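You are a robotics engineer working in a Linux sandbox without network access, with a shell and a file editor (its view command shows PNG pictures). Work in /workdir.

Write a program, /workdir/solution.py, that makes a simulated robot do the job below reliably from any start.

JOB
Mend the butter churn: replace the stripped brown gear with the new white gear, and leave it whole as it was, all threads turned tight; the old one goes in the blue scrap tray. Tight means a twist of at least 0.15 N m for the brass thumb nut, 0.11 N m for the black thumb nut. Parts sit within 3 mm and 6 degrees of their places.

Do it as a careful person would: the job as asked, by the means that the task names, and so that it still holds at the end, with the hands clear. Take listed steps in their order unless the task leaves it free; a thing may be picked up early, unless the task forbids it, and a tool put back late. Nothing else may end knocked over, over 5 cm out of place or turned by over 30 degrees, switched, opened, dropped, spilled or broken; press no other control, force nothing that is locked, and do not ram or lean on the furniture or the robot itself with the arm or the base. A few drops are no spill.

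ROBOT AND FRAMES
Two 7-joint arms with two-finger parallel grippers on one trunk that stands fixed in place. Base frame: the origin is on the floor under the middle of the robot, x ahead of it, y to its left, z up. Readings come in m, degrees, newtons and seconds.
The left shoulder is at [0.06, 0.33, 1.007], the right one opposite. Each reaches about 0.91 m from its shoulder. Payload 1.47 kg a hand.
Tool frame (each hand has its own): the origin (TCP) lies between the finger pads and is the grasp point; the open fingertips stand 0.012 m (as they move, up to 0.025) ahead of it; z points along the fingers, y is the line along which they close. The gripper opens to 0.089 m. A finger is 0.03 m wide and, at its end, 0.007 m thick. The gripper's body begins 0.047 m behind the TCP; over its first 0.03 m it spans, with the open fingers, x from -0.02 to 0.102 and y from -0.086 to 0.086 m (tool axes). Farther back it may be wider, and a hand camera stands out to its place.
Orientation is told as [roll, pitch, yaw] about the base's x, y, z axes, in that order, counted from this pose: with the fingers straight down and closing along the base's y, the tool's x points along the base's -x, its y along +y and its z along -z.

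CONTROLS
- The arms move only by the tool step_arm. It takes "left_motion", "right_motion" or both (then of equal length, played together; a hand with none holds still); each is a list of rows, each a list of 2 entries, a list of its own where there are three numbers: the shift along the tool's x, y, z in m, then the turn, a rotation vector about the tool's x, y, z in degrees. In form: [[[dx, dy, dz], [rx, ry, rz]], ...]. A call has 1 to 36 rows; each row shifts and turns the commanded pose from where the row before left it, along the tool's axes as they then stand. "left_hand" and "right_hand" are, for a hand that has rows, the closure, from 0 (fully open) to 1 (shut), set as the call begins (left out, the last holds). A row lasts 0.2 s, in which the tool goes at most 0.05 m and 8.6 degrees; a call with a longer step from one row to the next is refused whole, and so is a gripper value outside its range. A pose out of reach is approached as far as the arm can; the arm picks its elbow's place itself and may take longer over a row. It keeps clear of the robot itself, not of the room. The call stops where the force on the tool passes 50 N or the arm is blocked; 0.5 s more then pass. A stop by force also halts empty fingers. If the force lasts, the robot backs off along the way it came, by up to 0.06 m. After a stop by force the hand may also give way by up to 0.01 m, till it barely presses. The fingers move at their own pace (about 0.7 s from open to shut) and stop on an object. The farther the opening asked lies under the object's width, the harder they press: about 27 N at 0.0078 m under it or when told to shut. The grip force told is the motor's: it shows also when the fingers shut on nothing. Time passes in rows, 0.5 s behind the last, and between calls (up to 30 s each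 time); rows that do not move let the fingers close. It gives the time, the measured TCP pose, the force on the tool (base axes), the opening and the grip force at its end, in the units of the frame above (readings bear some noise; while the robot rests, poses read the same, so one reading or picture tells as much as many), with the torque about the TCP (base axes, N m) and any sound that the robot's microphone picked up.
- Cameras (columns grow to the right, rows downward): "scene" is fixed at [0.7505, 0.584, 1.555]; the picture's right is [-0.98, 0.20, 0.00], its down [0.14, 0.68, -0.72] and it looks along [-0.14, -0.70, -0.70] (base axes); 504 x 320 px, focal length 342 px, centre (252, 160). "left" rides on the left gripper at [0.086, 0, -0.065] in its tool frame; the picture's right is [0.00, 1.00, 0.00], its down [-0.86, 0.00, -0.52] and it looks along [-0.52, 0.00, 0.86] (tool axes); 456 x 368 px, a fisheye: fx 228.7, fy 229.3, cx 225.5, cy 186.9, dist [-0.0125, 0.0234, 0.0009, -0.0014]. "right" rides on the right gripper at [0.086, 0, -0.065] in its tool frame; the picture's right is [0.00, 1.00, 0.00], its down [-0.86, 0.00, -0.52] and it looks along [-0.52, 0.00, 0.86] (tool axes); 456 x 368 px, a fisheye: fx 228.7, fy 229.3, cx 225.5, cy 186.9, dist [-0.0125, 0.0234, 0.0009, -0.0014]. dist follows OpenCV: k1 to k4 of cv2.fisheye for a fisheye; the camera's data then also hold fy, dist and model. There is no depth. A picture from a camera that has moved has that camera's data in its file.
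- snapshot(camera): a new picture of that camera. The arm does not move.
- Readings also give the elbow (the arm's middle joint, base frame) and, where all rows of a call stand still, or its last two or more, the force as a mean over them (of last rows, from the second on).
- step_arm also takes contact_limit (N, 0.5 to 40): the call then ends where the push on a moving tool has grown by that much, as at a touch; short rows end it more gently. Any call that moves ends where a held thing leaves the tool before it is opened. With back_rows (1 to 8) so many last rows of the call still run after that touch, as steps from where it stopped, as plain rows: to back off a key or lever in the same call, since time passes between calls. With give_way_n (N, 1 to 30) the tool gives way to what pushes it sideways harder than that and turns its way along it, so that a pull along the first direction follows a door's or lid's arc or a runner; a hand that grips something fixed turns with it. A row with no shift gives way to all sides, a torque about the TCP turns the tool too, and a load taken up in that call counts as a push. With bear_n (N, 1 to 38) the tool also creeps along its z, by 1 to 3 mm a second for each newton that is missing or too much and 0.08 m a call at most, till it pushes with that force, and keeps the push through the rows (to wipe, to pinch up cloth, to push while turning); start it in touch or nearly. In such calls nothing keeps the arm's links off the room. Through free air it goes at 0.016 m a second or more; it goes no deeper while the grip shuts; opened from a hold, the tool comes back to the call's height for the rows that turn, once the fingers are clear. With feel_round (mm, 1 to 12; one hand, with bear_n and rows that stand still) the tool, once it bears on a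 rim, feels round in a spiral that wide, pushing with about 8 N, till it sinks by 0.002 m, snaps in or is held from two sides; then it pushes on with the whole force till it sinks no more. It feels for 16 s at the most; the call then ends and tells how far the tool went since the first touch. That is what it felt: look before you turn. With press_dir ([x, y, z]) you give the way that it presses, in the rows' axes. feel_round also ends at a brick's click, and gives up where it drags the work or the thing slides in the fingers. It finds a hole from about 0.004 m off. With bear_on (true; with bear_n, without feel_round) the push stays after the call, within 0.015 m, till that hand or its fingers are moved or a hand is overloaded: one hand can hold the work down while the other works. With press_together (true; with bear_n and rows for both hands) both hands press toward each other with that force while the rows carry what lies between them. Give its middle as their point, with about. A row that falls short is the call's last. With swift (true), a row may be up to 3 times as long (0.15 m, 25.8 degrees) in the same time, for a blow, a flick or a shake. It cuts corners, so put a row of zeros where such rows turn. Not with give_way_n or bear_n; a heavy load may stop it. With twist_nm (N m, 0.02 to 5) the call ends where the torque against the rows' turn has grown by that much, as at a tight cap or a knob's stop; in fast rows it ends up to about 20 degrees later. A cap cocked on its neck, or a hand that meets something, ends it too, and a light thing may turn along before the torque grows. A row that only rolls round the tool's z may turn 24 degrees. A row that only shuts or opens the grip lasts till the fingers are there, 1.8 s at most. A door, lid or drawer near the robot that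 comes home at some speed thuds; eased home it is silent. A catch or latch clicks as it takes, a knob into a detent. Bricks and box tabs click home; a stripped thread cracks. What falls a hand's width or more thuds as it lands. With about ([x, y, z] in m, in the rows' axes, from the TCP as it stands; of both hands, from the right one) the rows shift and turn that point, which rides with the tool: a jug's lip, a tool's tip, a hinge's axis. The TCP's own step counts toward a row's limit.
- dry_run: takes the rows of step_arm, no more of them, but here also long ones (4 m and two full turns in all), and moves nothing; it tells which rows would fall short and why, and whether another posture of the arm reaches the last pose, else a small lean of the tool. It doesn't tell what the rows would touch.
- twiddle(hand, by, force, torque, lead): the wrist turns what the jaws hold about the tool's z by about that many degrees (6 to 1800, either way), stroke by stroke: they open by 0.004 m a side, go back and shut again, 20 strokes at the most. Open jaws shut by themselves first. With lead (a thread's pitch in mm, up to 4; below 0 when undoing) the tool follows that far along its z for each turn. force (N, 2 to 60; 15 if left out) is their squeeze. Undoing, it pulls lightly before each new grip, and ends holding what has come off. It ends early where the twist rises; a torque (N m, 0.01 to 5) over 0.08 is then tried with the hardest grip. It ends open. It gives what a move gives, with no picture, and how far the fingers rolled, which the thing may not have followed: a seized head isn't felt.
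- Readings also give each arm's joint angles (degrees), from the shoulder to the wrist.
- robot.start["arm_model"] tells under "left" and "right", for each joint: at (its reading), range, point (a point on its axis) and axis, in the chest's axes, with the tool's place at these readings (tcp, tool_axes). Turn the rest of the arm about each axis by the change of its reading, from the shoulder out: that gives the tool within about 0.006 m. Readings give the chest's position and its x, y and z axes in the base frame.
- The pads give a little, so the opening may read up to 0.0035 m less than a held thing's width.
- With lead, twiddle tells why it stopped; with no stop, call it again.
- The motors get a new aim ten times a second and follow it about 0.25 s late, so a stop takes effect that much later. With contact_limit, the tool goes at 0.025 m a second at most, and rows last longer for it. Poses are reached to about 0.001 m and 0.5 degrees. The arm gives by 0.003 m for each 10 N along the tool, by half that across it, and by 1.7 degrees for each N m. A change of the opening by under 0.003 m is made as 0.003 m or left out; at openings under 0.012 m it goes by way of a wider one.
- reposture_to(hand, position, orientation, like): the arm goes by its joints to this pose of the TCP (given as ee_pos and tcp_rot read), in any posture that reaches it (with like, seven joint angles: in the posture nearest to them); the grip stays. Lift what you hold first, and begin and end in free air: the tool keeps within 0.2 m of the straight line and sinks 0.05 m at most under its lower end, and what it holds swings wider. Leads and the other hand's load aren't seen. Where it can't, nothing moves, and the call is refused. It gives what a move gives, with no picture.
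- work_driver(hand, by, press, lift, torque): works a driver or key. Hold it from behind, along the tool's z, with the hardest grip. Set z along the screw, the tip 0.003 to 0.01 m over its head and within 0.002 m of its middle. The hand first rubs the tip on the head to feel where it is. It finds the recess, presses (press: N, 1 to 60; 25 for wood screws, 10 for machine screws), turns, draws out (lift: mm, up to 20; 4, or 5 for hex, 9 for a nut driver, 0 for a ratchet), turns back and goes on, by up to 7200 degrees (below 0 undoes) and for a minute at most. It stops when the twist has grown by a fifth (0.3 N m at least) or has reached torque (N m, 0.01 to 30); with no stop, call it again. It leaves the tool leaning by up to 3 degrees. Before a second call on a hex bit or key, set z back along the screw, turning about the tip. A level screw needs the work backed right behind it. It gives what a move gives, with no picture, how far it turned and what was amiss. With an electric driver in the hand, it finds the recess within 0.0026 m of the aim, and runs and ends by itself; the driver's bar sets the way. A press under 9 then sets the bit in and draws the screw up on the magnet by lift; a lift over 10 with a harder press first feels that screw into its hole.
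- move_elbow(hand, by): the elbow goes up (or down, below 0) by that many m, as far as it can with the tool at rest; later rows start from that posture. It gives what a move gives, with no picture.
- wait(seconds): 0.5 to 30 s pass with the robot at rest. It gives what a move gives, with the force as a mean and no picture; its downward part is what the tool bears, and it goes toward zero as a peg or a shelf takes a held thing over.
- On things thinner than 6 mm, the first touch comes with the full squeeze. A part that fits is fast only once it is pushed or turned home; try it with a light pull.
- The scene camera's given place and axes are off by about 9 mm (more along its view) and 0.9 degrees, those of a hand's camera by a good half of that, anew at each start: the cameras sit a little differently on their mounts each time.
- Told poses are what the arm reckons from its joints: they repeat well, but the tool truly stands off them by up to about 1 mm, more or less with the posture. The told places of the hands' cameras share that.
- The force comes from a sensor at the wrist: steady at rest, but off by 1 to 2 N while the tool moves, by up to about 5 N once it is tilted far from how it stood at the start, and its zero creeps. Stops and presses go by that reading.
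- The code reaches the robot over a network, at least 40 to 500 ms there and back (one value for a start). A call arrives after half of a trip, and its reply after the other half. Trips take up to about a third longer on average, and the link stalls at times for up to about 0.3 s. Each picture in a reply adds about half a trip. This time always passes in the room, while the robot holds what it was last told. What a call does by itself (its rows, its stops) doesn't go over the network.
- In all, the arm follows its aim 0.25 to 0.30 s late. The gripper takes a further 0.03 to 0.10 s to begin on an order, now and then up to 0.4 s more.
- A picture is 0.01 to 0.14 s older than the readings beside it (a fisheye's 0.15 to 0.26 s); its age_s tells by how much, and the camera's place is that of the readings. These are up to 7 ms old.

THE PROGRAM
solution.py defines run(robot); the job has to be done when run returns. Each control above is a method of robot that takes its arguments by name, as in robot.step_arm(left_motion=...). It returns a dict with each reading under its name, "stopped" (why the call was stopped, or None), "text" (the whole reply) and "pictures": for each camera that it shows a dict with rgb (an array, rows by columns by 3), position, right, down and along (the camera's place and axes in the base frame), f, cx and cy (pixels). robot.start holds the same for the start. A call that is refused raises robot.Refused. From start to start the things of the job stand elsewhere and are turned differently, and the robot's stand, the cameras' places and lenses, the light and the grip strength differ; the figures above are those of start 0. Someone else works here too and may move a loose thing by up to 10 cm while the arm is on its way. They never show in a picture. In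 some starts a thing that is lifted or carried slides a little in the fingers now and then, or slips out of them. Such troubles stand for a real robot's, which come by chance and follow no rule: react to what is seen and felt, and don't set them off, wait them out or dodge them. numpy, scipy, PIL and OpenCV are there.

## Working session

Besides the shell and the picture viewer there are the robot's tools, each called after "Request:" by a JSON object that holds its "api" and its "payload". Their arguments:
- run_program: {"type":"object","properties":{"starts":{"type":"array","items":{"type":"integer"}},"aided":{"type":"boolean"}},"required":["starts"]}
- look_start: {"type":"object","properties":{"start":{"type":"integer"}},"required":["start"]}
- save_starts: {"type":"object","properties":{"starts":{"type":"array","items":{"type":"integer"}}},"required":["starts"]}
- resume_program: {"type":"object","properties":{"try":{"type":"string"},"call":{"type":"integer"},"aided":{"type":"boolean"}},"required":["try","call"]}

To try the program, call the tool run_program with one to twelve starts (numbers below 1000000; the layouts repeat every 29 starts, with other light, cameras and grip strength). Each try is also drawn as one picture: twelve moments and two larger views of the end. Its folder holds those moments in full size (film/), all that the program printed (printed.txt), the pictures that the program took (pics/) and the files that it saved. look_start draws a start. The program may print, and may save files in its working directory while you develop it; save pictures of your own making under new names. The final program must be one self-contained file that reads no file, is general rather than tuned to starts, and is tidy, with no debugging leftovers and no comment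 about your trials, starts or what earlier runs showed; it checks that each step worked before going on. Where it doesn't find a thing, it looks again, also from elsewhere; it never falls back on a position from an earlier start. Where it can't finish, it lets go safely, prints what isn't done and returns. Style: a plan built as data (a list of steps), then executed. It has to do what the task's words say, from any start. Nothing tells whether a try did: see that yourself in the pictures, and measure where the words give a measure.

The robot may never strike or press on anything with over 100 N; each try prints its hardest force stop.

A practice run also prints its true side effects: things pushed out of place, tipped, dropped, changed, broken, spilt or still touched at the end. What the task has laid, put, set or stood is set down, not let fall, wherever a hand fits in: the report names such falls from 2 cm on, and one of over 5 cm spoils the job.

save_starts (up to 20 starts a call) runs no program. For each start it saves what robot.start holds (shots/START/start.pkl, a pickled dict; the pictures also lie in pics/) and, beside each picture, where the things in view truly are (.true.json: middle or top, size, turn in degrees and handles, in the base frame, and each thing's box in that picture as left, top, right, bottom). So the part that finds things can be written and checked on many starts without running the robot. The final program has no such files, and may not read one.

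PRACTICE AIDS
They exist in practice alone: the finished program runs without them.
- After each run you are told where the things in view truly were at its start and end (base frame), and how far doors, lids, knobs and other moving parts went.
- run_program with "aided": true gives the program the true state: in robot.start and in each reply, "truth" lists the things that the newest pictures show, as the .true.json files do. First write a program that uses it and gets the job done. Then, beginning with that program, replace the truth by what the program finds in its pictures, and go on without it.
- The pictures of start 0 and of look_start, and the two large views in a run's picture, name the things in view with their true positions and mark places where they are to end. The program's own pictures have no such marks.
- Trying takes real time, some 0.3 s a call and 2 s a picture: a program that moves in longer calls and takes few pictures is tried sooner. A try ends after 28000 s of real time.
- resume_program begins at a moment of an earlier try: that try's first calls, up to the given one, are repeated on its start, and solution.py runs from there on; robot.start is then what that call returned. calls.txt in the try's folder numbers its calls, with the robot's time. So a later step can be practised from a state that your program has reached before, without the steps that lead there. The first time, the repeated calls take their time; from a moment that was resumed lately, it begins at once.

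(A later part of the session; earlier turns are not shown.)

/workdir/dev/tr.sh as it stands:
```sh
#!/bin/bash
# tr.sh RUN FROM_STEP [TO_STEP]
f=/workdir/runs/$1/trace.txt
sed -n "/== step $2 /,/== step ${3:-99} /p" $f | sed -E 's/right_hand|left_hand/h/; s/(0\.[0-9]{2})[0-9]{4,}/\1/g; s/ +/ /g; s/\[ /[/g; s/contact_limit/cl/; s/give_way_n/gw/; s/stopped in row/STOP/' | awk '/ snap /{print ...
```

```bash
cd /workdir && ls runs/028_start60; W=200 bash dev/tr.sh 028_start60 6 | tail -75
```

```text
calls.txt
ckpt.pkl
film
film.png
log.pkl
pics
printed.txt
solution.py
trace.txt
 search 0.94 [0.5959 -0.0114 0.7397 0. ]
 fit 0.78 [0.5967 -0.0108 0.7397 0. ] 
 note brown gear [0.5967 -0.0108 0.7397 0. ]
#151 t333 r come_down>go>move 6r {'h': 0.47} p[0.5909 -0.0143 0.8405] r[-0.1 8.1 -150. ] F[-0.3 0. -0.4] T[-0.02 -0.06 0.01] w0.0464 j3 14.9 
#152 t337 r pick>come_down>move 13r {'cl': 5} p[0.5977 -0.0108 0.7854] r[-0.1 8. -150.1] F[-0.1 -0.1 -0.4] T[-0.01 -0.03 0.02] w0.0464 j3 13.2 
#153 t338 r pick>seize>grip 1r {'h': 1.0} p[0.5975 -0.0109 0.7852] r[-0.1 8. -150.1] F[-0.1 0. -0.6] T[-0.01 -0.04 0.01] w0.0204 j3 13.2 
#154 t339 r scrap>pick>move 3r {} p[0.597 -0.0108 0.8107] r[-0.1 8. -150.1] F[0. 0.2 -0.6] T[-0.03 -0.02 0. ] w0.0204 j3 13.9 
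#155 t341 r locate>go>move 7r {} p[0.5845 0.0644 0.9048] r[-0.1 -0.1 -143. ] F[-0.5 -0.1 -0.8] T[-0.01 -0.07 0. ] w0.0204 j3 16.5 
#156 snap 13 scrap>locate>snap [buttec [0.739 -0.319 0.855] -134 0] [whiteg [0.888 -0.11 0.77] -100 0] [gearc [0.717 -0.611 0.745] -119 0] [churnc [0.591 -0.637 0.762] -127 0] [thumbn [0.629 -0.516 0.
 search 0.99 [0.645 0.11 0.7397 120. ]
 fit 0.81 [0.646 0.1103 0.7397 121.5997] 
 note tray [0.646 0.1103 0.7397 121.5997]
#157 t343 r put>go>move 6r {} p[0.6471 0.1102 0.8217] r[0. 7.9 -140.2] F[-0.5 -0.3 -0.6] T[0.03 -0.09 0. ] w0.0204 j3 14.9 
#158 t346 r put>feel>move 11r {'cl': 3} p[0.6476 0.1107 0.7892] r[0. 8. -140.2] F[-0.4 -0.2 0. ] T[0.06 -0.09 0.01] w0.0204 j3 14.4 STOP 11 (right hand): the force on the tool changed by as mu
#159 t347 r put>release>grip 1r {'h': 0.47} p[0.6477 0.1107 0.7892] r[0. 8. -140.2] F[-0.4 -0.2 -0.4] T[0.02 -0.06 0.01] w0.0464 j3 14.4 
#160 t348 r put>release>move 2r {} p[0.6411 0.1056 0.8429] r[0. 7.9 -140.3] F[-0.3 -0.1 -0.8] T[0.02 -0.05 0. ] w0.0464 j3 15.1 
== step 8 install ('white gear',)
#161 t351 r locate>go>move 11r {} p[0.8004 -0.1219 0.8481] r[-3. 11.8 179.7] F[-0.2 0.1 -1.1] T[-0.01 -0.05 -0.01] w0.0464 j3 6.1 
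#162 snap 14 fetch>pick>locate>snap [buttec [0.739 -0.319 0.855] -134 0] [whiteg [0.888 -0.11 0.77] -100 0] [gearc [0.717 -0.611 0.745] -119 0] [churnc [0.591 -0.637 0.762] -127 0] [thumbn [0.629 -0.5
 search 0.98 [0.888 -0.109 0.7397 0. ]
 fit 0.68 [0.889 -0.1102 0.7397 0. ] 
 note white gear [0.889 -0.1102 0.7397 0. ]
#163 t354 r come_down>go>move 8r {'h': 0.47} p[0.8494 -0.1102 0.8244] r[0.2 44.8 -179.9] F[0.7 0.7 -1.2] T[-0.09 -0.07 -0.06] w0.0464 j3 -14.0 
#164 t357 r pick>come_down>move 13r {'cl': 5} p[0.8895 -0.1103 0.7862] r[0. 45.1 -180. ] F[0.9 0.6 -1.1] T[-0.09 -0.05 -0.04] w0.0464 j3 -9.9 
#165 t358 r pick>seize>grip 1r {'h': 1.0} p[0.8894 -0.1111 0.7858] r[0. 45.1 180. ] F[0.9 0.7 -1.4] T[-0.11 -0.07 -0.07] w0.0196 j3 -9.9 
#166 t360 r fetch>pick>move 3r {} p[0.8887 -0.1096 0.8106] r[0. 45.1 179.9] F[1. 0.8 -1.8] T[-0.08 -0.07 -0.06] w0.0196 j3 -9.5 
#167 t362 r put>go>move 7r {} p[0.7157 -0.1298 0.8108] r[-0.1 45.3 -160.4] F[0.5 0.7 -1.6] T[-0.05 -0.09 -0.03] w0.0196 j3 -7.2 
#168 t364 r put>feel>move 9r {'cl': 3} p[0.7156 -0.1298 0.7858] r[-0.1 45.3 -160.4] F[0.3 0.8 -1. ] T[-0.06 -0.09 -0.05] w0.0196 j3 -8.8 STOP 9 (right hand): the force on the tool changed by as muc
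#169 t365 r put>release>grip 1r {'h': 0.47} p[0.7156 -0.1298 0.7858] r[-0.1 45.3 -160.4] F[0.5 0.7 -1.1] T[-0.06 -0.07 -0.04] w0.0464 j3 -8.8 
#170 t366 r put>release>move 2r {} p[0.6788 -0.1436 0.8244] r[0. 45.3 -160.4] F[0.4 0.5 -1.3] T[-0.02 -0.1 -0.02] w0.0464 j3 -10.3 
#171 t369 r locate>go>move 9r {} p[0.6331 -0.1543 0.8647] r[-0.1 0.2 -160.1] F[-0.3 -0.1 -0.3] T[0. -0.05 0.01] w0.0464 j3 29.2 
#172 snap 15 install>pick>locate>snap [buttec [0.739 -0.319 0.855] -134 0] [whiteg [0.714 -0.129 0.77] -81 0] [gearc [0.717 -0.611 0.745] -119 0] [churnc [0.591 -0.637 0.762] -127 0] [thumbn [0.629 -0
 search 0.98 [0.7152 -0.1299 0.7397 0. ]
 fit 0.66 [0.7158 -0.131 0.7397 0. ] 
 note white gear [0.7158 -0.131 0.7397 0. ]
#173 t371 r come_down>go>move 6r {'h': 0.47} p[0.7159 -0.1315 0.8406] r[0. 0.2 -160.2] F[-0.4 -0.1 -0.3] T[0. -0.06 0. ] w0.0464 j3 24.8 
#174 t374 r pick>come_down>move 12r {'cl': 5} p[0.7158 -0.131 0.7851] r[-0.1 0.2 -160.2] F[-0.4 -0.1 -0.4] T[-0.01 -0.05 0.02] w0.0464 j3 25.4 
#175 t375 r pick>seize>grip 1r {'h': 1.0} p[0.7154 -0.1312 0.7854] r[-0.1 -0.2 -160.2] F[-0.3 0.2 -0.4] T[-0.04 -0.05 0.01] w0.02 j3 25.3 
#176 t376 r install>pick>move 3r {} p[0.7153 -0.1312 0.8104] r[-0.1 -0.3 -160.2] F[-0.3 -0.1 -0.7] T[0.02 -0.04 0.01] w0.02 j3 25.6 
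#177 t380 r locate>go>move 12r {} p[0.6471 -0.3441 1.0277] r[0.1 -0.2 177. ] F[-0.4 -0.2 -0.8] T[0.03 -0.06 0.01] w0.02 j3 23.6 
#178 snap 16 install>insert>locate>snap [buttec [0.739 -0.319 0.855] -134 0] [whiteg [0.646 -0.343 1.013] -104 0] [gearc [0.717 -0.611 0.745] -119 0] [churnc [0.591 -0.637 0.762] -127 0] [thumbn [0.62
 search 0.81 [0.7181 -0.3427 0.7397 224.5301]
 fit 1.0 [0.7182 -0.3424 0.7397 224.2819] 
 note churn [0.7182 -0.3424 0.7397 224.2819]
#179 t381 r insert>go>move 4r {} p[0.6953 -0.3647 1.0226] r[0.1 -0.1 177. ] F[-0.5 0.2 -0.3] T[-0.03 -0.07 0.02] w0.02 j3 21.4 
#180 t382 r install>insert>move 3r {} p[0.6951 -0.3646 1.0185] r[0.1 -0.2 177. ] F[-0.3 -0.1 -0.8] T[0.01 -0.05 0.01] w0.02 j3 21.4 
#181 t387 r insert>feel>move 20r {'cl': 9} p[0.6952 -0.3658 0.9449] r[0. -0.2 176.9] F[-1.5 -3.1 2.8] T[0.1 0.03 0.04] w0.02 j3 23.6 
#182 t388 r install>release>grip 1r {'h': 0.47} p[0.6951 -0.3658 0.9449] r[0. -0.2 177. ] F[-0.5 -0.2 -0.6] T[0.04 -0.07 0.02] w0.0467 j3 23.6 
#183 t390 r install>release>move 2r {} p[0.6951 -0.3644 0.9813] r[0. -0.1 177. ] F[-0.2 0. -0.6] T[-0.01 -0.02 0.01] w0.0467 j3 23.4 
== step 9 restore_churn ()
#184 t391 r locate>go>move 5r {} p[0.6471 -0.3464 1.0272] r[0. -0.1 178.7] F[-0.3 0. -0.8] T[0. -0.03 0.01] w0.0467 j3 25.2 
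#185 snap 17 restore_churn>shift_churn>locate>snap [buttec [0.739 -0.319 0.855] -134 0] [whiteg [0.694 -0.365 0.93] -104 0] [gearc [0.717 -0.611 0.745] -119 0] [churnc [0.591 -0.637 0.762] -127 0] [th
 search 0.53 [0.7182 -0.3424 0.7397 224.2819]
 fit 0.99 [0.7177 -0.3425 0.7397 224.2932] 
 note churn [0.7177 -0.3425 0.7397 224.2932]
#186 t394 r come_down>go>move 9r {'h': 0.05} p[0.7176 -0.3421 0.9736] r[0.2 0. -135.6] F[-0.5 -0.1 -0.4] T[0. -0.06 0.01] w0.084 j3 28.7 
#187 t397 r shift_churn>come_down>move 12r {'cl': 5} p[0.7176 -0.3425 0.9242] r[0.2 0. -135.7] F[-0.4 0.1 -0.1] T[-0.02 -0.07 0.01] w0.084 j3 28.1 
#188 t399 r shift_churn>seize>shut_gently 6r {'gw': 1, 'h': 1.0} p[0.7178 -0.3418 0.9246] r[0.3 0.1 -135.5] F[-1.2 0.3 -0.1] T[-0.24 -0.11 0.05] w0.058 j3 28.2 
#189 t402 r restore_churn>shift_churn>move 11r {} p[0.7171 -0.3503 0.9247] r[0.3 0.2 -143.7] F[0. 0.1 -11.2] T[0.04 -0.06 -0.01] w0.058 j3 26.4 
 note churn [0.7176 -0.3502 0.7397 216.2279]
#190 t403 r shift_churn>release>grip 1r {'h': 0.05} p[0.7172 -0.3503 0.9251] r[0.3 0.2 -143.7] F[-0.4 0. -0.4] T[-0.01 -0.07 0.02] w0.0836 j3 26.4 
#191 t404 r shift_churn>release>move 2r {} p[0.7169 -0.3493 0.9741] r[0.3 0.2 -143.7] F[-0.3 -0.1 -0.9] T[0. -0.03 0. ] w0.0836 j3 26.3 
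== step 10 install ('cover',)
#192 t408 r locate>go>move 13r {} p[0.6153 -0.6068 0.8406] r[0. 0. -119.9] F[-0.4 0.2 -0.6] T[-0.03 -0.05 0.01] w0.0836 j3 25.5 
#193 snap 18 install>pick>locate>snap [buttec [0.742 -0.331 0.855] -144 0] [whiteg [0.69 -0.369 0.93] -114 0] [gearc [0.717 -0.611 0.745] -119 0] [churnc [0.591 -0.637 0.762] -127 0] [thumbn [0.629 -0
 search 0.93 [0.7153 -0.6141 0.7397 240. ]
 fit 0.99 [0.7164 -0.6139 0.7397 238.796 ] 
 note cover [0.7164 -0.6139 0.7397 238.796 ]
#194 t410 r come_down>go>move 7r {'h': 0.05} p[0.7153 -0.6143 0.7888] r[-0.1 0. -121. ] F[-0.5 0.2 -0.4] T[-0.04 -0.09 0. ] w0.0836 j3 20.9 
#195 t412 r pick>come_down>move 7r {'cl': 5} p[0.7153 -0.6141 0.7631] r[-0.1 -0.1 -121.5] F[-0.6 -0.2 -0.6] T[0.02 -0.09 0. ] w0.0836 j3 20.4 
#196 t414 r pick>seize>grip 1r {'h': 1.0} p[0.7153 -0.614 0.7632] r[-0.1 -0.1 -121.6] F[-1.2 -0.3 -0.2] T[0.1 -0.15 0.02] w0.058 j3 20.4 
#197 t415 r install>pick>move 3r {} p[0.7156 -0.6146 0.7877] r[-0.1 -0.1 -121.5] F[-0.5 0. -2.5] T[-0.02 -0.09 0.02] w0.058 j3 20.5 
#198 t417 r locate>go>move 15r {} p[0.6721 -0.559 0.8922] r[0.1 -0.1 -132. ] F[-0.4 0.1 -0.6] T[-0.02 -0.06 0.01] w0.0 j3 22.1 STOP 5 (right hand): the held thing left the tool; the comma
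Trouble at 'fit the cover': the cover has slipped out of the right hand
Not done: fit the cover; screw on the brass nut; fit the crank; screw on the black nut; take the hands away
```

```bash
cd /workdir && W=260 bash dev/tr.sh 028_start62 3 | cut -c1-260 | tail -150 | head -70
```

```text
== step 3 remove ('black nut',)
#20 t45 r locate>go>move 13r {} p[0.583 -0.2691 1.0427] r[0.1 0.1 -172.8] F[0. -0.2 -0.1] T[0.04 0. -0.01] w0.0 j3 13.7 
#21 snap 7 remove>take_off>locate>snap [buttec [0.669 -0.22 0.855] -89 0] [whiteg [0.802 0.001 0.77] -166 0] [gearc [0.669 -0.26 0.917] -89 0] [churnc [0.669 -0.316 0.964] -90 3] [thumbn [0.669 -0.222 0.929] -89 0] [thumbn [0.669 -0.285 0.969] -89 0] [browng [
 search 0.97 [0.6684 -0.2517 0.7409 271.2844]
 fit 0.92 [0.6685 -0.2513 0.7409 271.3382] 
 note churn [0.6685 -0.2513 0.7409 271.3382]
#22 t51 r come_down>go>move 23r {'h': 0.42} p[0.6692 -0.282 1.0095] r[0.3 -0.1 29.7] F[-0.1 -0.1 -0.1] T[0.01 -0.02 0. ] w0.0512 j3 -6.1 
#23 t53 r take_off>come_down>move 5r {'cl': 5} p[0.6694 -0.2824 0.9902] r[-0.2 -0.1 29.2] F[-0.1 0. -0.2] T[0.01 -0.02 0. ] w0.0512 j3 -6.3 
#24 t55 r take_off>seize>shut_gently 6r {'gw': 1, 'h': 1.0} p[0.6698 -0.2839 0.9902] r[0. -0.1 29.1] F[0.2 -0.7 0. ] T[0.01 -0.02 -0.01] w0.0248 j3 -6.3 
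#25 t59 r take_off>unscrew>roll 14r {'gw': 1} p[0.6696 -0.2848 0.9908] r[0. -0.5 -20.3] F[2.5 0.8 0.1] T[0.03 -0.11 -0.02] w0.0248 j3 38.5 
#26 t60 r unscrew>regrip>grip 1r {'h': 0.58} p[0.6686 -0.2851 0.9906] r[-0.3 -0.2 -20.6] F[-0.2 -0.2 0.1] T[0.03 -0.03 0. ] w0.0367 j3 38.3 
#27 t61 r unscrew>regrip>move 1r {} p[0.6701 -0.2852 0.9908] r[-0.3 -0.3 -20.6] F[-0.3 -0.3 0. ] T[0.04 -0.05 0. ] w0.0367 j3 38.2 
#28 t64 r unscrew>regrip>roll 14r {} p[0.6702 -0.2852 0.9905] r[-0.1 -0.1 29.1] F[0. -0.3 -0.2] T[0.05 0. -0.01] w0.0367 j3 -10.3 
#29 t67 r regrip>seize>shut_gently 6r {'gw': 1, 'h': 1.0} p[0.6696 -0.2839 0.9907] r[-0.1 -0.2 29.2] F[-0.4 0.5 0. ] T[0.02 -0.03 0.01] w0.0248 j3 -10.2 
#30 t70 r take_off>unscrew>roll 14r {'gw': 1} p[0.67 -0.285 0.9915] r[-0.2 -0.4 -20.5] F[2.2 -0.1 0.1] T[-0.08 0.02 0.02] w0.0248 j3 34.9 
#31 t72 r unscrew>regrip>grip 1r {'h': 0.58} p[0.669 -0.2854 0.9918] r[-0.3 -0.4 -20.5] F[-0.2 0. -0.1] T[0. -0.04 -0.01] w0.0367 j3 34.8 
#32 t72 r unscrew>regrip>move 1r {} p[0.6711 -0.2847 0.9916] r[0. 0. -20.5] F[-0.1 -0.1 -0.2] T[0.03 -0.02 0. ] w0.0367 j3 34.8 
#33 t76 r unscrew>regrip>roll 14r {} p[0.6709 -0.2852 0.9918] r[0.3 -0.1 29.1] F[-0.2 -0.3 0.1] T[0.04 -0.03 0. ] w0.0367 j3 -15.4 
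#34 t78 r regrip>seize>shut_gently 6r {'gw': 1, 'h': 1.0} p[0.6704 -0.2841 0.9913] r[0.2 0. 29.1] F[-0.1 0.7 0. ] T[0.01 -0.07 -0.02] w0.0248 j3 -15.4 
#35 t82 r take_off>unscrew>roll 14r {'gw': 1} p[0.6709 -0.2858 0.992 ] r[0.2 -0.4 -20.3] F[2.6 -0.6 0.9] T[0.03 -0.02 -0.03] w0.0248 j3 30.8 
#36 t83 r unscrew>regrip>grip 1r {'h': 0.58} p[0.6701 -0.2858 0.9913] r[0.2 -0.2 -20.5] F[-0.3 -0.2 -0.2] T[0.03 -0.05 -0.01] w0.0376 j3 30.8 
#37 t84 r unscrew>regrip>move 1r {} p[0.6713 -0.2856 0.9925] r[-0.2 0. -20.6] F[-0.3 -0.2 0. ] T[0.03 -0.04 -0.01] w0.0376 j3 30.6 
#38 t87 r unscrew>regrip>roll 14r {} p[0.6714 -0.2856 0.9928] r[0. 0.3 28.8] F[0. -0.1 0. ] T[0.02 -0.01 -0.01] w0.0376 j3 -18.6 
#39 t89 r regrip>seize>shut_gently 6r {'gw': 1, 'h': 1.0} p[0.6708 -0.2845 0.9925] r[-0.1 0.3 29.5] F[-0.1 0.8 -0.1] T[0. -0.04 0. ] w0.0248 j3 -18.5 
#40 t93 r take_off>unscrew>roll 14r {'gw': 1} p[0.6707 -0.2857 0.9934] r[-0.1 -0.1 -20.7] F[2.6 0.3 0.2] T[-0.05 -0.02 -0.03] w0.0248 j3 28.3 
#41 t94 r unscrew>regrip>grip 1r {'h': 0.58} p[0.6702 -0.2865 0.9931] r[-0.2 0. -21.1] F[-0.1 -0.2 0. ] T[0.03 -0.01 -0.01] w0.0372 j3 28.2 
#42 t95 r unscrew>regrip>move 1r {} p[0.671 -0.2859 0.9933] r[-0.2 -0.1 -21.2] F[-0.1 -0.1 -0.2] T[0.02 -0.03 -0.01] w0.0372 j3 28.1 
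#43 t98 r unscrew>regrip>roll 14r {} p[0.6704 -0.2859 0.9931] r[0.3 -0.1 29.3] F[0.1 -0.2 -0.2] T[0.02 0.01 -0.01] w0.0367 j3 -20.2 
#44 t101 r regrip>seize>shut_gently 6r {'gw': 1, 'h': 1.0} p[0.6706 -0.285 0.9937] r[0.3 0.3 29.5] F[0. 1.5 0.3] T[0.04 -0.03 0.01] w0.0244 j3 -20.1 
#45 t104 r take_off>unscrew>roll 14r {'gw': 1} p[0.6705 -0.2857 0.9948] r[0.2 -0.1 -20.5] F[0.3 -0.5 0.5] T[0. 0. -0.02] w0.0248 j3 27.0 
#46 t106 r on_thread>feel>move 8r {'cl': 3.5} p[0.6704 -0.2858 0.9948] r[0.2 -0.2 -20.5] F[1. -0.1 -0.6] T[0. -0.05 0.01] w0.0248 j3 26.9 STOP 4 (right hand): the force on the tool changed by as muc
#47 t107 r unscrew>on_thread>move 1r {} p[0.6704 -0.2858 0.9948] r[0.2 -0.2 -20.5] F[1.1 0. -0.1] T[0. -0.03 0.01] w0.0248 j3 26.9 
#48 t108 r unscrew>regrip>grip 1r {'h': 0.58} p[0.6704 -0.2858 0.9948] r[0.2 -0.2 -20.5] F[-0.1 0. -0.1] T[0. -0.02 0. ] w0.0367 j3 26.9 
#49 t109 r unscrew>regrip>move 1r {} p[0.6704 -0.2858 0.9948] r[0.2 -0.2 -20.5] F[-0.2 0. -0.2] T[0. -0.03 0. ] w0.0367 j3 26.9 
#50 t112 r unscrew>regrip>roll 14r {} p[0.6699 -0.2861 0.9949] r[0.1 0. 28.7] F[-0.2 -0.2 0. ] T[0.01 -0.04 -0.01] w0.0367 j3 -21.2 
#51 t114 r regrip>seize>shut_gently 6r {'gw': 1, 'h': 1.0} p[0.6696 -0.2856 0.9949] r[0.1 0. 28.9] F[-1.1 1.3 -0.1] T[0.02 -0.04 -0.02] w0.0244 j3 -21.1 
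#52 t118 r take_off>unscrew>roll 14r {'gw': 1} p[0.6695 -0.2854 0.9958] r[0. 0.4 -20.5] F[-0.9 -0.1 0.3] T[-0.03 -0.02 -0.02] w0.0244 j3 26.3 
#53 t120 r on_thread>feel>move 8r {'cl': 3.5} p[0.6695 -0.2854 0.9958] r[0. 0.3 -20.6] F[-0.4 0.1 -0.9] T[-0.04 0.03 0.01] w0.0244 j3 26.2 STOP 5 (right hand): the force on the tool changed by as muc
#54 t121 r unscrew>on_thread>move 1r {} p[0.6695 -0.2854 0.9958] r[0. 0.3 -20.6] F[-0.3 -0.1 -0.4] T[-0.02 -0.02 0.01] w0.0244 j3 26.2 
#55 t122 r unscrew>regrip>grip 1r {'h': 0.58} p[0.6695 -0.2853 0.9958] r[0. 0.3 -20.6] F[-0.1 0. -0.1] T[0. -0.02 -0.01] w0.0367 j3 26.2 
#56 t123 r unscrew>regrip>move 1r {} p[0.6694 -0.2857 0.996 ] r[0.4 0. -20.6] F[0.1 -0.1 0.1] T[0.01 0. -0.01] w0.0367 j3 26.4 
#57 t126 r unscrew>regrip>roll 14r {} p[0.6695 -0.2865 0.9953] r[0.1 -0.4 29.3] F[0. -0.1 0.3] T[0.02 -0.02 -0.01] w0.0367 j3 -21.5 
#58 t128 r regrip>seize>shut_gently 6r {'gw': 1, 'h': 1.0} p[0.6695 -0.2859 0.9952] r[0.1 -0.4 29.5] F[-0.1 0. 0. ] T[0.02 -0.02 0.02] w0.0248 j3 -21.3 
#59 t132 r take_off>unscrew>roll 14r {'gw': 1} p[0.6695 -0.2852 0.9962] r[0.4 -0.2 -20.9] F[-0.1 0. 0. ] T[0. -0.03 -0.01] w0.0248 j3 25.9 
#60 t134 r on_thread>feel>move 8r {'cl': 3.5} p[0.6694 -0.2852 1.0011] r[0.4 -0.3 -21. ] F[-0.2 0.1 -0.3] T[-0.01 -0.04 -0.01] w0.0248 j3 25.9 
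#61 t135 r take_off>feel>move 1r {'cl': 8} p[0.6691 -0.2852 1.006 ] r[0.4 -0.3 -21. ] F[-0.3 -0.2 -0.4] T[0.04 -0.05 0. ] w0.0248 j3 25.9 
#62 t142 r put>go>move 25r {} p[0.5797 -0.3675 0.7928] r[-0.1 0.3 -179.7] F[-0.3 -0.2 -0.1] T[0.02 -0.05 -0.01] w0.0248 j3 7.9 
#63 t145 r put>feel>move 9r {'cl': 3} p[0.5796 -0.3678 0.7691] r[-0.1 0.2 -179.7] F[-0.4 0.1 0.6] T[-0.03 -0.03 -0.01] w0.0248 j3 7.4 STOP 9 (right hand): the force on the tool changed by as muc
#64 t146 r put>release>grip 1r {'h': 0.42} p[0.5796 -0.3678 0.7691] r[-0.1 0.2 -179.7] F[-0.2 0. -0.1] T[0.01 -0.04 -0.01] w0.0508 j3 7.4 
#65 t147 r put>release>move 1r {} p[0.5785 -0.3677 0.7998] r[-0.2 0.2 -179.8] F[-0.2 -0.1 -0.3] T[0.01 -0.05 0. ] w0.0508 j3 7.9 
== step 4 remove ('crank',)
#66 t150 r locate>go>move 13r {} p[0.5833 -0.2692 1.0428] r[0. 0.4 -172.6] F[-0.2 0. -0.2] T[0. -0.04 0. ] w0.0508 j3 14.3 
#67 snap 8 remove>take_off>locate>snap [buttec [0.668 -0.222 0.855] -89 0] [whiteg [0.802 0.001 0.77] -166 0] [gearc [0.669 -0.261 0.917] -89 0] [churnc [0.67 -0.318 0.963] -88 4] [thumbn [0.668 -0.223 0.929] -89 0] [thumbn [0.578 -0.368 0.748] 121 0] [browng 
 search 0.77 [0.6685 -0.2533 0.7409 271.3382]
 fit 0.93 [0.6689 -0.253 0.7409 272.2432] 
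 note churn [0.6689 -0.253 0.7409 272.2432]
 search 0.71 [0.6681 -0.2845 0.9459 275. ]
 fit 0.39 [0.6701 -0.2845 0.9459 271.6173] 
#68 t155 r come_down>go>move 14r {'h': 0.36} p[0.6699 -0.2846 1.0126] r[-0.1 0.2 -88.4] F[-0.2 -0.1 -0.1] T[0.02 -0.04 -0.01] w0.0561 j3 21.8 
#69 t157 r take_off>come_down>move 9r {'cl': 5} p[0.67 -0.2847 0.9742] r[-0.1 0.2 -88.4] F[-0.1 -0.1 -0.1] T[0.01 -0.03 -0.01] w0.0561 j3 21.5 
#70 t159 r take_off>seize>shut_gently 6r {'gw': 1, 'h': 1.0} p[0.67 -0.2845 0.9742] r[-0.1 0.2 -88.4] F[-0.1 0. -0.1] T[0. -0.02 -0.01] w0.03 j3 21.5 
#71 t162 r take_off>feel>move 7r {'cl': 8} p[0.6698 -0.2843 1.0057] r[-0.1 0.2 -88.4] F[-0.2 0. -1. ] T[0.02 -0.04 -0.01] w0.03 j3 21.6 
#72 t166 r put>go>move 15r {} p[0.6251 0.0203 0.7928] r[0.2 0.1 -149.9] F[-0.4 0. -0.7] T[0.02 -0.08 -0.01] w0.03 j3 15.5 
#73 t168 r put>feel>move 9r {'cl': 3} p[0.6254 0.0201 0.7713] r[0.2 0. -149.9] F[-0.3 -0.2 0.6] T[0.03 -0.04 0. ] w0.03 j3 15.0 STOP 8 (right hand): the force on the tool changed by as muc
#74 t169 r put>release>grip 1r {'h': 0.36} p[0.6254 0.0201 0.7713] r[0.2 0. -149.9] F[-0.1 0. 0. ] T[0. -0.03 0. ] w0.0561 j3 15.0 
#75 t171 r put>release>move 2r {} p[0.6246 0.0203 0.8272] r[0.1 0.1 -149.9] F[-0.1 0.1 -0.2] T[-0.01 -0.02 -0.01] w0.0561 j3 15.7 
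== step 5 remove ('brass nut',)
#76 t174 r locate>go>move 14r {} p[0.5831 -0.2702 1.0436] r[-0.2 0.3 -172.6] F[0. 0.2 0. ] T[-0.03 -0.01 -0.01] w0.0561 j3 8.6 
#77 snap 9 remove>take_off>locate>snap [buttec [0.668 -0.222 0.855] -89 0] [whiteg [0.802 0.001 0.77] -166 0] [gearc [0.669 -0.261 0.917] -89 0] [churnc [0.598 0.003 0.762] -149 0] [thumbn [0.668 -0.223 0.929] -89 0] [thumbn [0.578 -0.368 0.748] 121 0] [browng
 search 0.9 [0.6689 -0.253 0.7409 272.2432]
```

```bash
cd /workdir && W=260 bash dev/tr.sh 028_start62 5 | cut -c1-200 | tail -75; tail -3 runs/028_start60/trace.txt | cut -c1-400
```

```text
== step 5 remove ('brass nut',)
#76 t174 r locate>go>move 14r {} p[0.5831 -0.2702 1.0436] r[-0.2 0.3 -172.6] F[0. 0.2 0. ] T[-0.03 -0.01 -0.01] w0.0561 j3 8.6 
#77 snap 9 remove>take_off>locate>snap [buttec [0.668 -0.222 0.855] -89 0] [whiteg [0.802 0.001 0.77] -166 0] [gearc [0.669 -0.261 0.917] -89 0] [churnc [0.598 0.003 0.762] -149 0] [thumbn [0.668 -0.2
 search 0.9 [0.6689 -0.253 0.7409 272.2432]
 fit 0.96 [0.669 -0.2527 0.7409 272.2102] 
 note churn [0.669 -0.2527 0.7409 272.2102]
#78 t180 r come_down>go>move 23r {'h': 0.43} p[0.6673 -0.2211 0.9699] r[-0.1 0. 34.9] F[0. 0.1 -0.1] T[-0.02 -0.01 -0.01] w0.05 j3 -8.5 
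#79 t182 r take_off>come_down>move 5r {'cl': 5} p[0.6677 -0.2213 0.9508] r[-0.1 0.1 35. ] F[0. 0.1 0. ] T[-0.01 -0.01 0. ] w0.05 j3 -8.5 
#80 t184 r take_off>seize>shut_gently 6r {'gw': 1, 'h': 1.0} p[0.6683 -0.2223 0.9514] r[-0.1 0. 35.1] F[-0.4 -0.1 0.3] T[0. 0. 0.01] w0.0239 j3 -8.5 
#81 t188 r take_off>unscrew>roll 14r {'gw': 1} p[0.6686 -0.2225 0.9518] r[0. -0.6 -14.9] F[0.1 -0.5 -0.1] T[0. -0.04 0.02] w0.0239 j3 39.4 
#82 t189 r unscrew>regrip>grip 1r {'h': 0.59} p[0.6687 -0.2225 0.9518] r[-0.3 -0.2 -15. ] F[-0.4 0.1 -0.1] T[-0.01 -0.07 -0.01] w0.0359 j3 39.2 
#83 t190 r unscrew>regrip>move 1r {} p[0.6678 -0.2216 0.9517] r[0.4 -0.2 -14.9] F[-0.1 -0.1 0. ] T[0.01 -0.02 0. ] w0.0359 j3 39.5 
#84 t193 r unscrew>regrip>roll 14r {} p[0.6676 -0.2215 0.9503] r[-0.1 -0.3 35. ] F[0. 0.1 -0.2] T[-0.02 -0.01 -0.01] w0.0359 j3 -11.1 
#85 t196 r regrip>seize>shut_gently 6r {'gw': 1, 'h': 1.0} p[0.668 -0.2226 0.9505] r[-0.1 -0.2 35.1] F[0.1 -0.3 -0.3] T[0.01 -0.03 -0.01] w0.0235 j3 -11.1 
#86 t199 r take_off>unscrew>roll 14r {'gw': 1} p[0.6669 -0.2217 0.951 ] r[0.1 0. -14.8] F[-0.9 -0.1 -0.2] T[-0.01 0.01 0.01] w0.0235 j3 37.2 
#87 t200 r unscrew>regrip>grip 1r {'h': 0.59} p[0.6679 -0.2209 0.951 ] r[0.1 0. -14.9] F[-0.2 0. 0. ] T[0. -0.04 -0.01] w0.0357 j3 37.1 
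#88 t201 r unscrew>regrip>move 1r {} p[0.6659 -0.2223 0.9507] r[0.1 0. -14.9] F[0.1 0. -0.1] T[0.01 0.01 -0.01] w0.0357 j3 37.2 
#89 t205 r unscrew>regrip>roll 14r {} p[0.6661 -0.2218 0.9511] r[0. 0.2 34.6] F[-0.2 0.2 -0.2] T[-0.03 -0.04 0. ] w0.0357 j3 -15.3 
#90 t207 r regrip>seize>shut_gently 6r {'gw': 1, 'h': 1.0} p[0.6664 -0.2222 0.9511] r[0. 0.2 34.7] F[0.3 -0.6 -0.2] T[-0.04 -0.07 -0.03] w0.0235 j3 -15.2 
#91 t211 r take_off>unscrew>roll 14r {'gw': 1} p[0.665 -0.22 0.9517] r[0.1 -0.1 -14.6] F[-3.8 -0.4 0.5] T[0.12 0.07 -0.02] w0.0235 j3 34.0 
#92 t212 r unscrew>regrip>grip 1r {'h': 0.59} p[0.6664 -0.2204 0.9515] r[0.1 -0.1 -14.6] F[-0.2 0. -0.2] T[0. -0.03 0. ] w0.0359 j3 33.9 
#93 t213 r unscrew>regrip>move 1r {} p[0.6649 -0.22 0.9521] r[0. -0.1 -14.6] F[-0.1 -0.1 -0.2] T[0.02 -0.01 -0.01] w0.0359 j3 34.0 
#94 t216 r unscrew>regrip>roll 14r {} p[0.6644 -0.2192 0.9525] r[-0.2 0. 34.5] F[-0.1 0.1 0.1] T[0. -0.02 0. ] w0.0359 j3 -17.5 
#95 t218 r regrip>seize>shut_gently 6r {'gw': 1, 'h': 1.0} p[0.6654 -0.2207 0.9528] r[-0.3 0. 34.7] F[-0.2 -0.5 0.3] T[-0.07 -0.12 -0.01] w0.0239 j3 -17.5 
#96 t222 r take_off>unscrew>roll 14r {'gw': 1} p[0.6654 -0.2202 0.9532] r[-0.4 0.4 -14.7] F[-3.4 0.5 0.5] T[0.06 -0.05 -0.02] w0.0235 j3 31.9 
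#97 t223 r unscrew>regrip>grip 1r {'h': 0.59} p[0.6669 -0.2206 0.9532] r[-0.4 0.5 -15.1] F[-0.1 0. -0.2] T[0.01 -0.03 0. ] w0.0359 j3 31.7 
#98 t224 r unscrew>regrip>move 1r {} p[0.6653 -0.2201 0.9536] r[0. 0.1 -15.1] F[-0.2 0. -0.2] T[-0.01 -0.03 -0.01] w0.0359 j3 32.0 
#99 t227 r unscrew>regrip>roll 14r {} p[0.6645 -0.2205 0.9538] r[-0.1 0. 34.9] F[-0.1 -0.1 -0.2] T[0.02 -0.02 0. ] w0.0359 j3 -18.7 
#100 t229 r regrip>seize>shut_gently 6r {'gw': 1, 'h': 1.0} p[0.6654 -0.221 0.9537] r[-0.1 0. 35.1] F[-0.3 -0.9 0. ] T[0.02 -0.03 -0.03] w0.0235 j3 -18.7 
#101 t233 r take_off>unscrew>roll 14r {'gw': 1} p[0.6637 -0.2193 0.9543] r[0.2 0. -14.9] F[-2.6 -0.6 0.3] T[0. 0.03 -0.03] w0.0235 j3 30.9 
#102 t235 r on_thread>feel>move 8r {'cl': 3.5} p[0.6637 -0.2193 0.9543] r[0.2 0.1 -15. ] F[-1.1 -0.3 -0.2] T[0.01 0. -0.01] w0.0235 j3 30.8 STOP 6 (right hand): the force on the tool changed by as muc
#103 t236 r unscrew>on_thread>move 1r {} p[0.6639 -0.2192 0.9544] r[0.1 0.1 -15.1] F[-3.4 -1.2 -0.2] T[0.03 -0.01 -0.02] w0.0235 j3 30.8 
#104 t237 r unscrew>regrip>grip 1r {'h': 0.59} p[0.665 -0.2184 0.9544] r[0.2 0.1 -15.1] F[-0.2 0.1 -0.2] T[0. -0.03 0. ] w0.0357 j3 30.8 
#105 t238 r unscrew>regrip>move 1r {} p[0.6637 -0.2192 0.9539] r[0.1 0.1 -15.1] F[-0.1 0. -0.1] T[0.01 -0.02 0. ] w0.0357 j3 30.8 
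#106 t241 r unscrew>regrip>roll 14r {} p[0.6633 -0.2195 0.9535] r[0.1 -0.1 34.9] F[-0.1 0. -0.3] T[-0.01 -0.02 0. ] w0.0357 j3 -19.3 
#107 t244 r regrip>seize>shut_gently 6r {'gw': 1, 'h': 1.0} p[0.6637 -0.2204 0.9539] r[0. -0.2 35. ] F[0.3 -0.3 0. ] T[-0.02 -0.01 -0.03] w0.0239 j3 -19.3 
#108 t247 r take_off>unscrew>roll 14r {'gw': 1} p[0.6624 -0.2171 0.9546] r[0.3 0.3 -14.6] F[-2.6 0.1 0.4] T[0. 0. 0.01] w0.0239 j3 30.4 
#109 t249 r on_thread>feel>move 8r {'cl': 3.5} p[0.6625 -0.217 0.9546] r[0.3 0.3 -14.8] F[-0.5 0.7 -0.3] T[0.06 0.02 0.01] w0.0239 j3 30.3 STOP 5 (right hand): the force on the tool changed by as muc
#110 t250 r unscrew>on_thread>move 1r {} p[0.6625 -0.217 0.9545] r[0.4 0.3 -14.8] F[-2.1 1.6 -0.2] T[0.07 0.01 -0.01] w0.0239 j3 30.3 
#111 t251 r unscrew>regrip>grip 1r {'h': 0.59} p[0.6638 -0.2171 0.9544] r[0. 0. -14.8] F[0. 0.1 -0.2] T[-0.01 -0.01 -0.01] w0.0359 j3 30.1 
#112 t252 r unscrew>regrip>move 1r {} p[0.6624 -0.2169 0.9545] r[0. 0. -14.8] F[0.1 0.1 -0.2] T[-0.01 0.01 -0.01] w0.0359 j3 30.2 
#113 t255 r unscrew>regrip>roll 14r {} p[0.6619 -0.2172 0.9542] r[0. -0.4 34.9] F[-0.2 -0.1 -0.3] T[0.02 -0.05 0. ] w0.0359 j3 -19.6 
#114 t257 r regrip>seize>shut_gently 6r {'gw': 1, 'h': 1.0} p[0.6624 -0.2184 0.9547] r[0. -0.4 35. ] F[0.3 -0.6 0. ] T[0.01 -0.03 -0.02] w0.0235 j3 -19.6 
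#115 t261 r take_off>unscrew>roll 14r {'gw': 1} p[0.6611 -0.2156 0.9552] r[0.4 0.5 -14.8] F[-3.7 -0.7 0. ] T[-0.1 0.07 -0.03] w0.0235 j3 30.0 
#116 t263 r on_thread>feel>move 8r {'cl': 3.5} p[0.6613 -0.2154 0.9552] r[0.3 0.5 -14.8] F[-0.4 0.4 -0.3] T[-0.02 -0.01 -0.02] w0.0235 j3 29.9 STOP 6 (right hand): the force on the tool changed by as 
#117 t264 r unscrew>on_thread>move 1r {} p[0.6615 -0.2154 0.9553] r[0.2 0.6 -14.8] F[-3.9 0. 0.2] T[-0.05 -0.03 -0.02] w0.0235 j3 29.9 
#118 t265 r unscrew>regrip>grip 1r {'h': 0.59} p[0.6628 -0.2158 0.9552] r[0.5 0.2 -14.9] F[-0.1 -0.2 -0.1] T[0.03 -0.03 -0.01] w0.0357 j3 29.9 
#119 t266 r unscrew>regrip>move 1r {} p[0.6614 -0.2155 0.9551] r[-0.2 0.1 -14.9] F[0. -0.1 -0.2] T[0.01 -0.01 -0.01] w0.0357 j3 29.8 
#120 t269 r unscrew>regrip>roll 14r {} p[0.6602 -0.2154 0.9549] r[0.1 -0.1 34.6] F[-0.2 0. -0.4] T[0. -0.04 0. ] w0.0357 j3 -20.0 
#121 t271 r regrip>seize>shut_gently 6r {'gw': 1, 'h': 1.0} p[0.6614 -0.2164 0.9551] r[0.1 -0.1 34.7] F[-0.1 -1. -0.2] T[-0.02 -0.05 -0.03] w0.0235 j3 -19.9 
#122 t275 r take_off>unscrew>roll 14r {'gw': 1} p[0.6618 -0.2139 0.9552] r[-0.3 0.5 -14.5] F[-3.9 0.3 0.6] T[0.03 0.05 -0.01] w0.0235 j3 29.6 
#123 t277 r on_thread>feel>move 8r {'cl': 3.5} p[0.6628 -0.2142 0.96 ] r[-0.2 0.3 -14.8] F[-0.2 0. -0.9] T[0. -0.04 -0.01] w0.0235 j3 29.5 
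#124 t278 r take_off>feel>move 2r {'cl': 8} p[0.6626 -0.2143 0.9666] r[-0.2 0.3 -14.8] F[-0.1 -0.2 -0.9] T[0.03 -0.02 0. ] w0.0235 j3 29.6 
#125 t286 r put>go>move 31r {} p[0.7658 -0.3776 0.7926] r[-0.1 0. 169.7] F[-0.3 -0.1 -0.7] T[0.01 -0.06 0. ] w0.0235 j3 0.6 
#126 t289 r put>feel>move 9r {'cl': 3} p[0.7661 -0.3769 0.7708] r[-0.1 0. 169.7] F[0.2 -0.1 -0.1] T[0.01 -0.04 0. ] w0.0235 j3 0.5 STOP 9 (right hand): the force on the tool changed by as muc
#127 t290 r put>release>grip 1r {'h': 0.43} p[0.7661 -0.3769 0.7707] r[-0.1 0. 169.7] F[-0.1 0. -0.2] T[0. -0.02 0. ] w0.0496 j3 0.5 
#128 t292 r put>release>move 1r {} p[0.7658 -0.3772 0.7992] r[-0.1 0.1 169.7] F[0. -0.1 -0.2] T[0.02 -0.02 -0.01] w0.0496 j3 0.5 
== step 6 remove ('cover',)
#129 t296 r locate>go>move 13r {} p[0.5847 -0.2698 1.0432] r[-0.1 0.1 -173.3] F[-0.1 -0.2 -0.3] T[0.04 -0.02 0. ] w0.0496 j3 5.9 
#130 snap 10 remove>take_off>locate>snap [buttec [0.663 -0.213 0.855] -82 0] [whiteg [0.802 0.001 0.77] -166 0] [gearc [0.668 -0.252 0.917] -82 0] [churnc [0.598 0.003 0.762] -149 0] [thumbn [0.764 -0
 search 0.82 [0.667 -0.2427 0.7409 279.7102]
 fit 1.0 [0.6663 -0.2433 0.7409 279.1513] 
 note churn [0.6663 -0.2433 0.7409 279.1513]
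#131 t300 r come_down>go>move 15r {'h': 0.05} p[0.6684 -0.2506 0.9499] r[-0.1 0.3 -81.1] F[0. -0.1 -0.1] T[0.02 -0.04 0. ] w0.0836 j3 15.9 
#132 t302 r take_off>come_down>move 4r {'cl': 5} p[0.6681 -0.251 0.9361] r[-0.1 0.3 -81.1] F[0. -0.1 -0.3] T[0.02 -0.01 -0.01] w0.0836 j3 15.8 
#133 t304 r take_off>seize>shut_gently 6r {'gw': 1, 'h': 1.0} p[0.668 -0.251 0.9362] r[0.1 -0.2 -81. ] F[0.3 0. -0.2] T[0.07 0.02 -0.01] w0.058 j3 15.8 
#134 t307 r take_off>feel>move 14r {'cl': 8} p[0.6683 -0.2511 0.985 ] r[0.3 -0.1 -81. ] F[-0.2 0. -0.3] T[0. -0.04 -0.01] w0.0 j3 16.0 STOP 11 (right hand): the held thing left the tool; the comm
Trouble at 'take off the cover': the cover has slipped out of the right hand
Not done: take off the cover; put the brown gear in the tray; fit the white gear; stand the churn where it stood; fit the cover; screw on the brass nut; fit the crank; screw on the black nut; take the
#198 t417 r locate>go>move 15r {} p[ 0.6721 -0.559   0.8922] r[   0.1   -0.1 -132. ] F[-0.4  0.1 -0.6] T[-0.02 -0.06  0.01] w0.0 j3 22.1 stopped in row 5 (right hand): the held thing left the tool; the comma
Trouble at 'fit the cover': the cover has slipped out of the right hand
Not done: fit the cover; screw on the brass nut; fit the crank; screw on the black nut; take the hands away
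```

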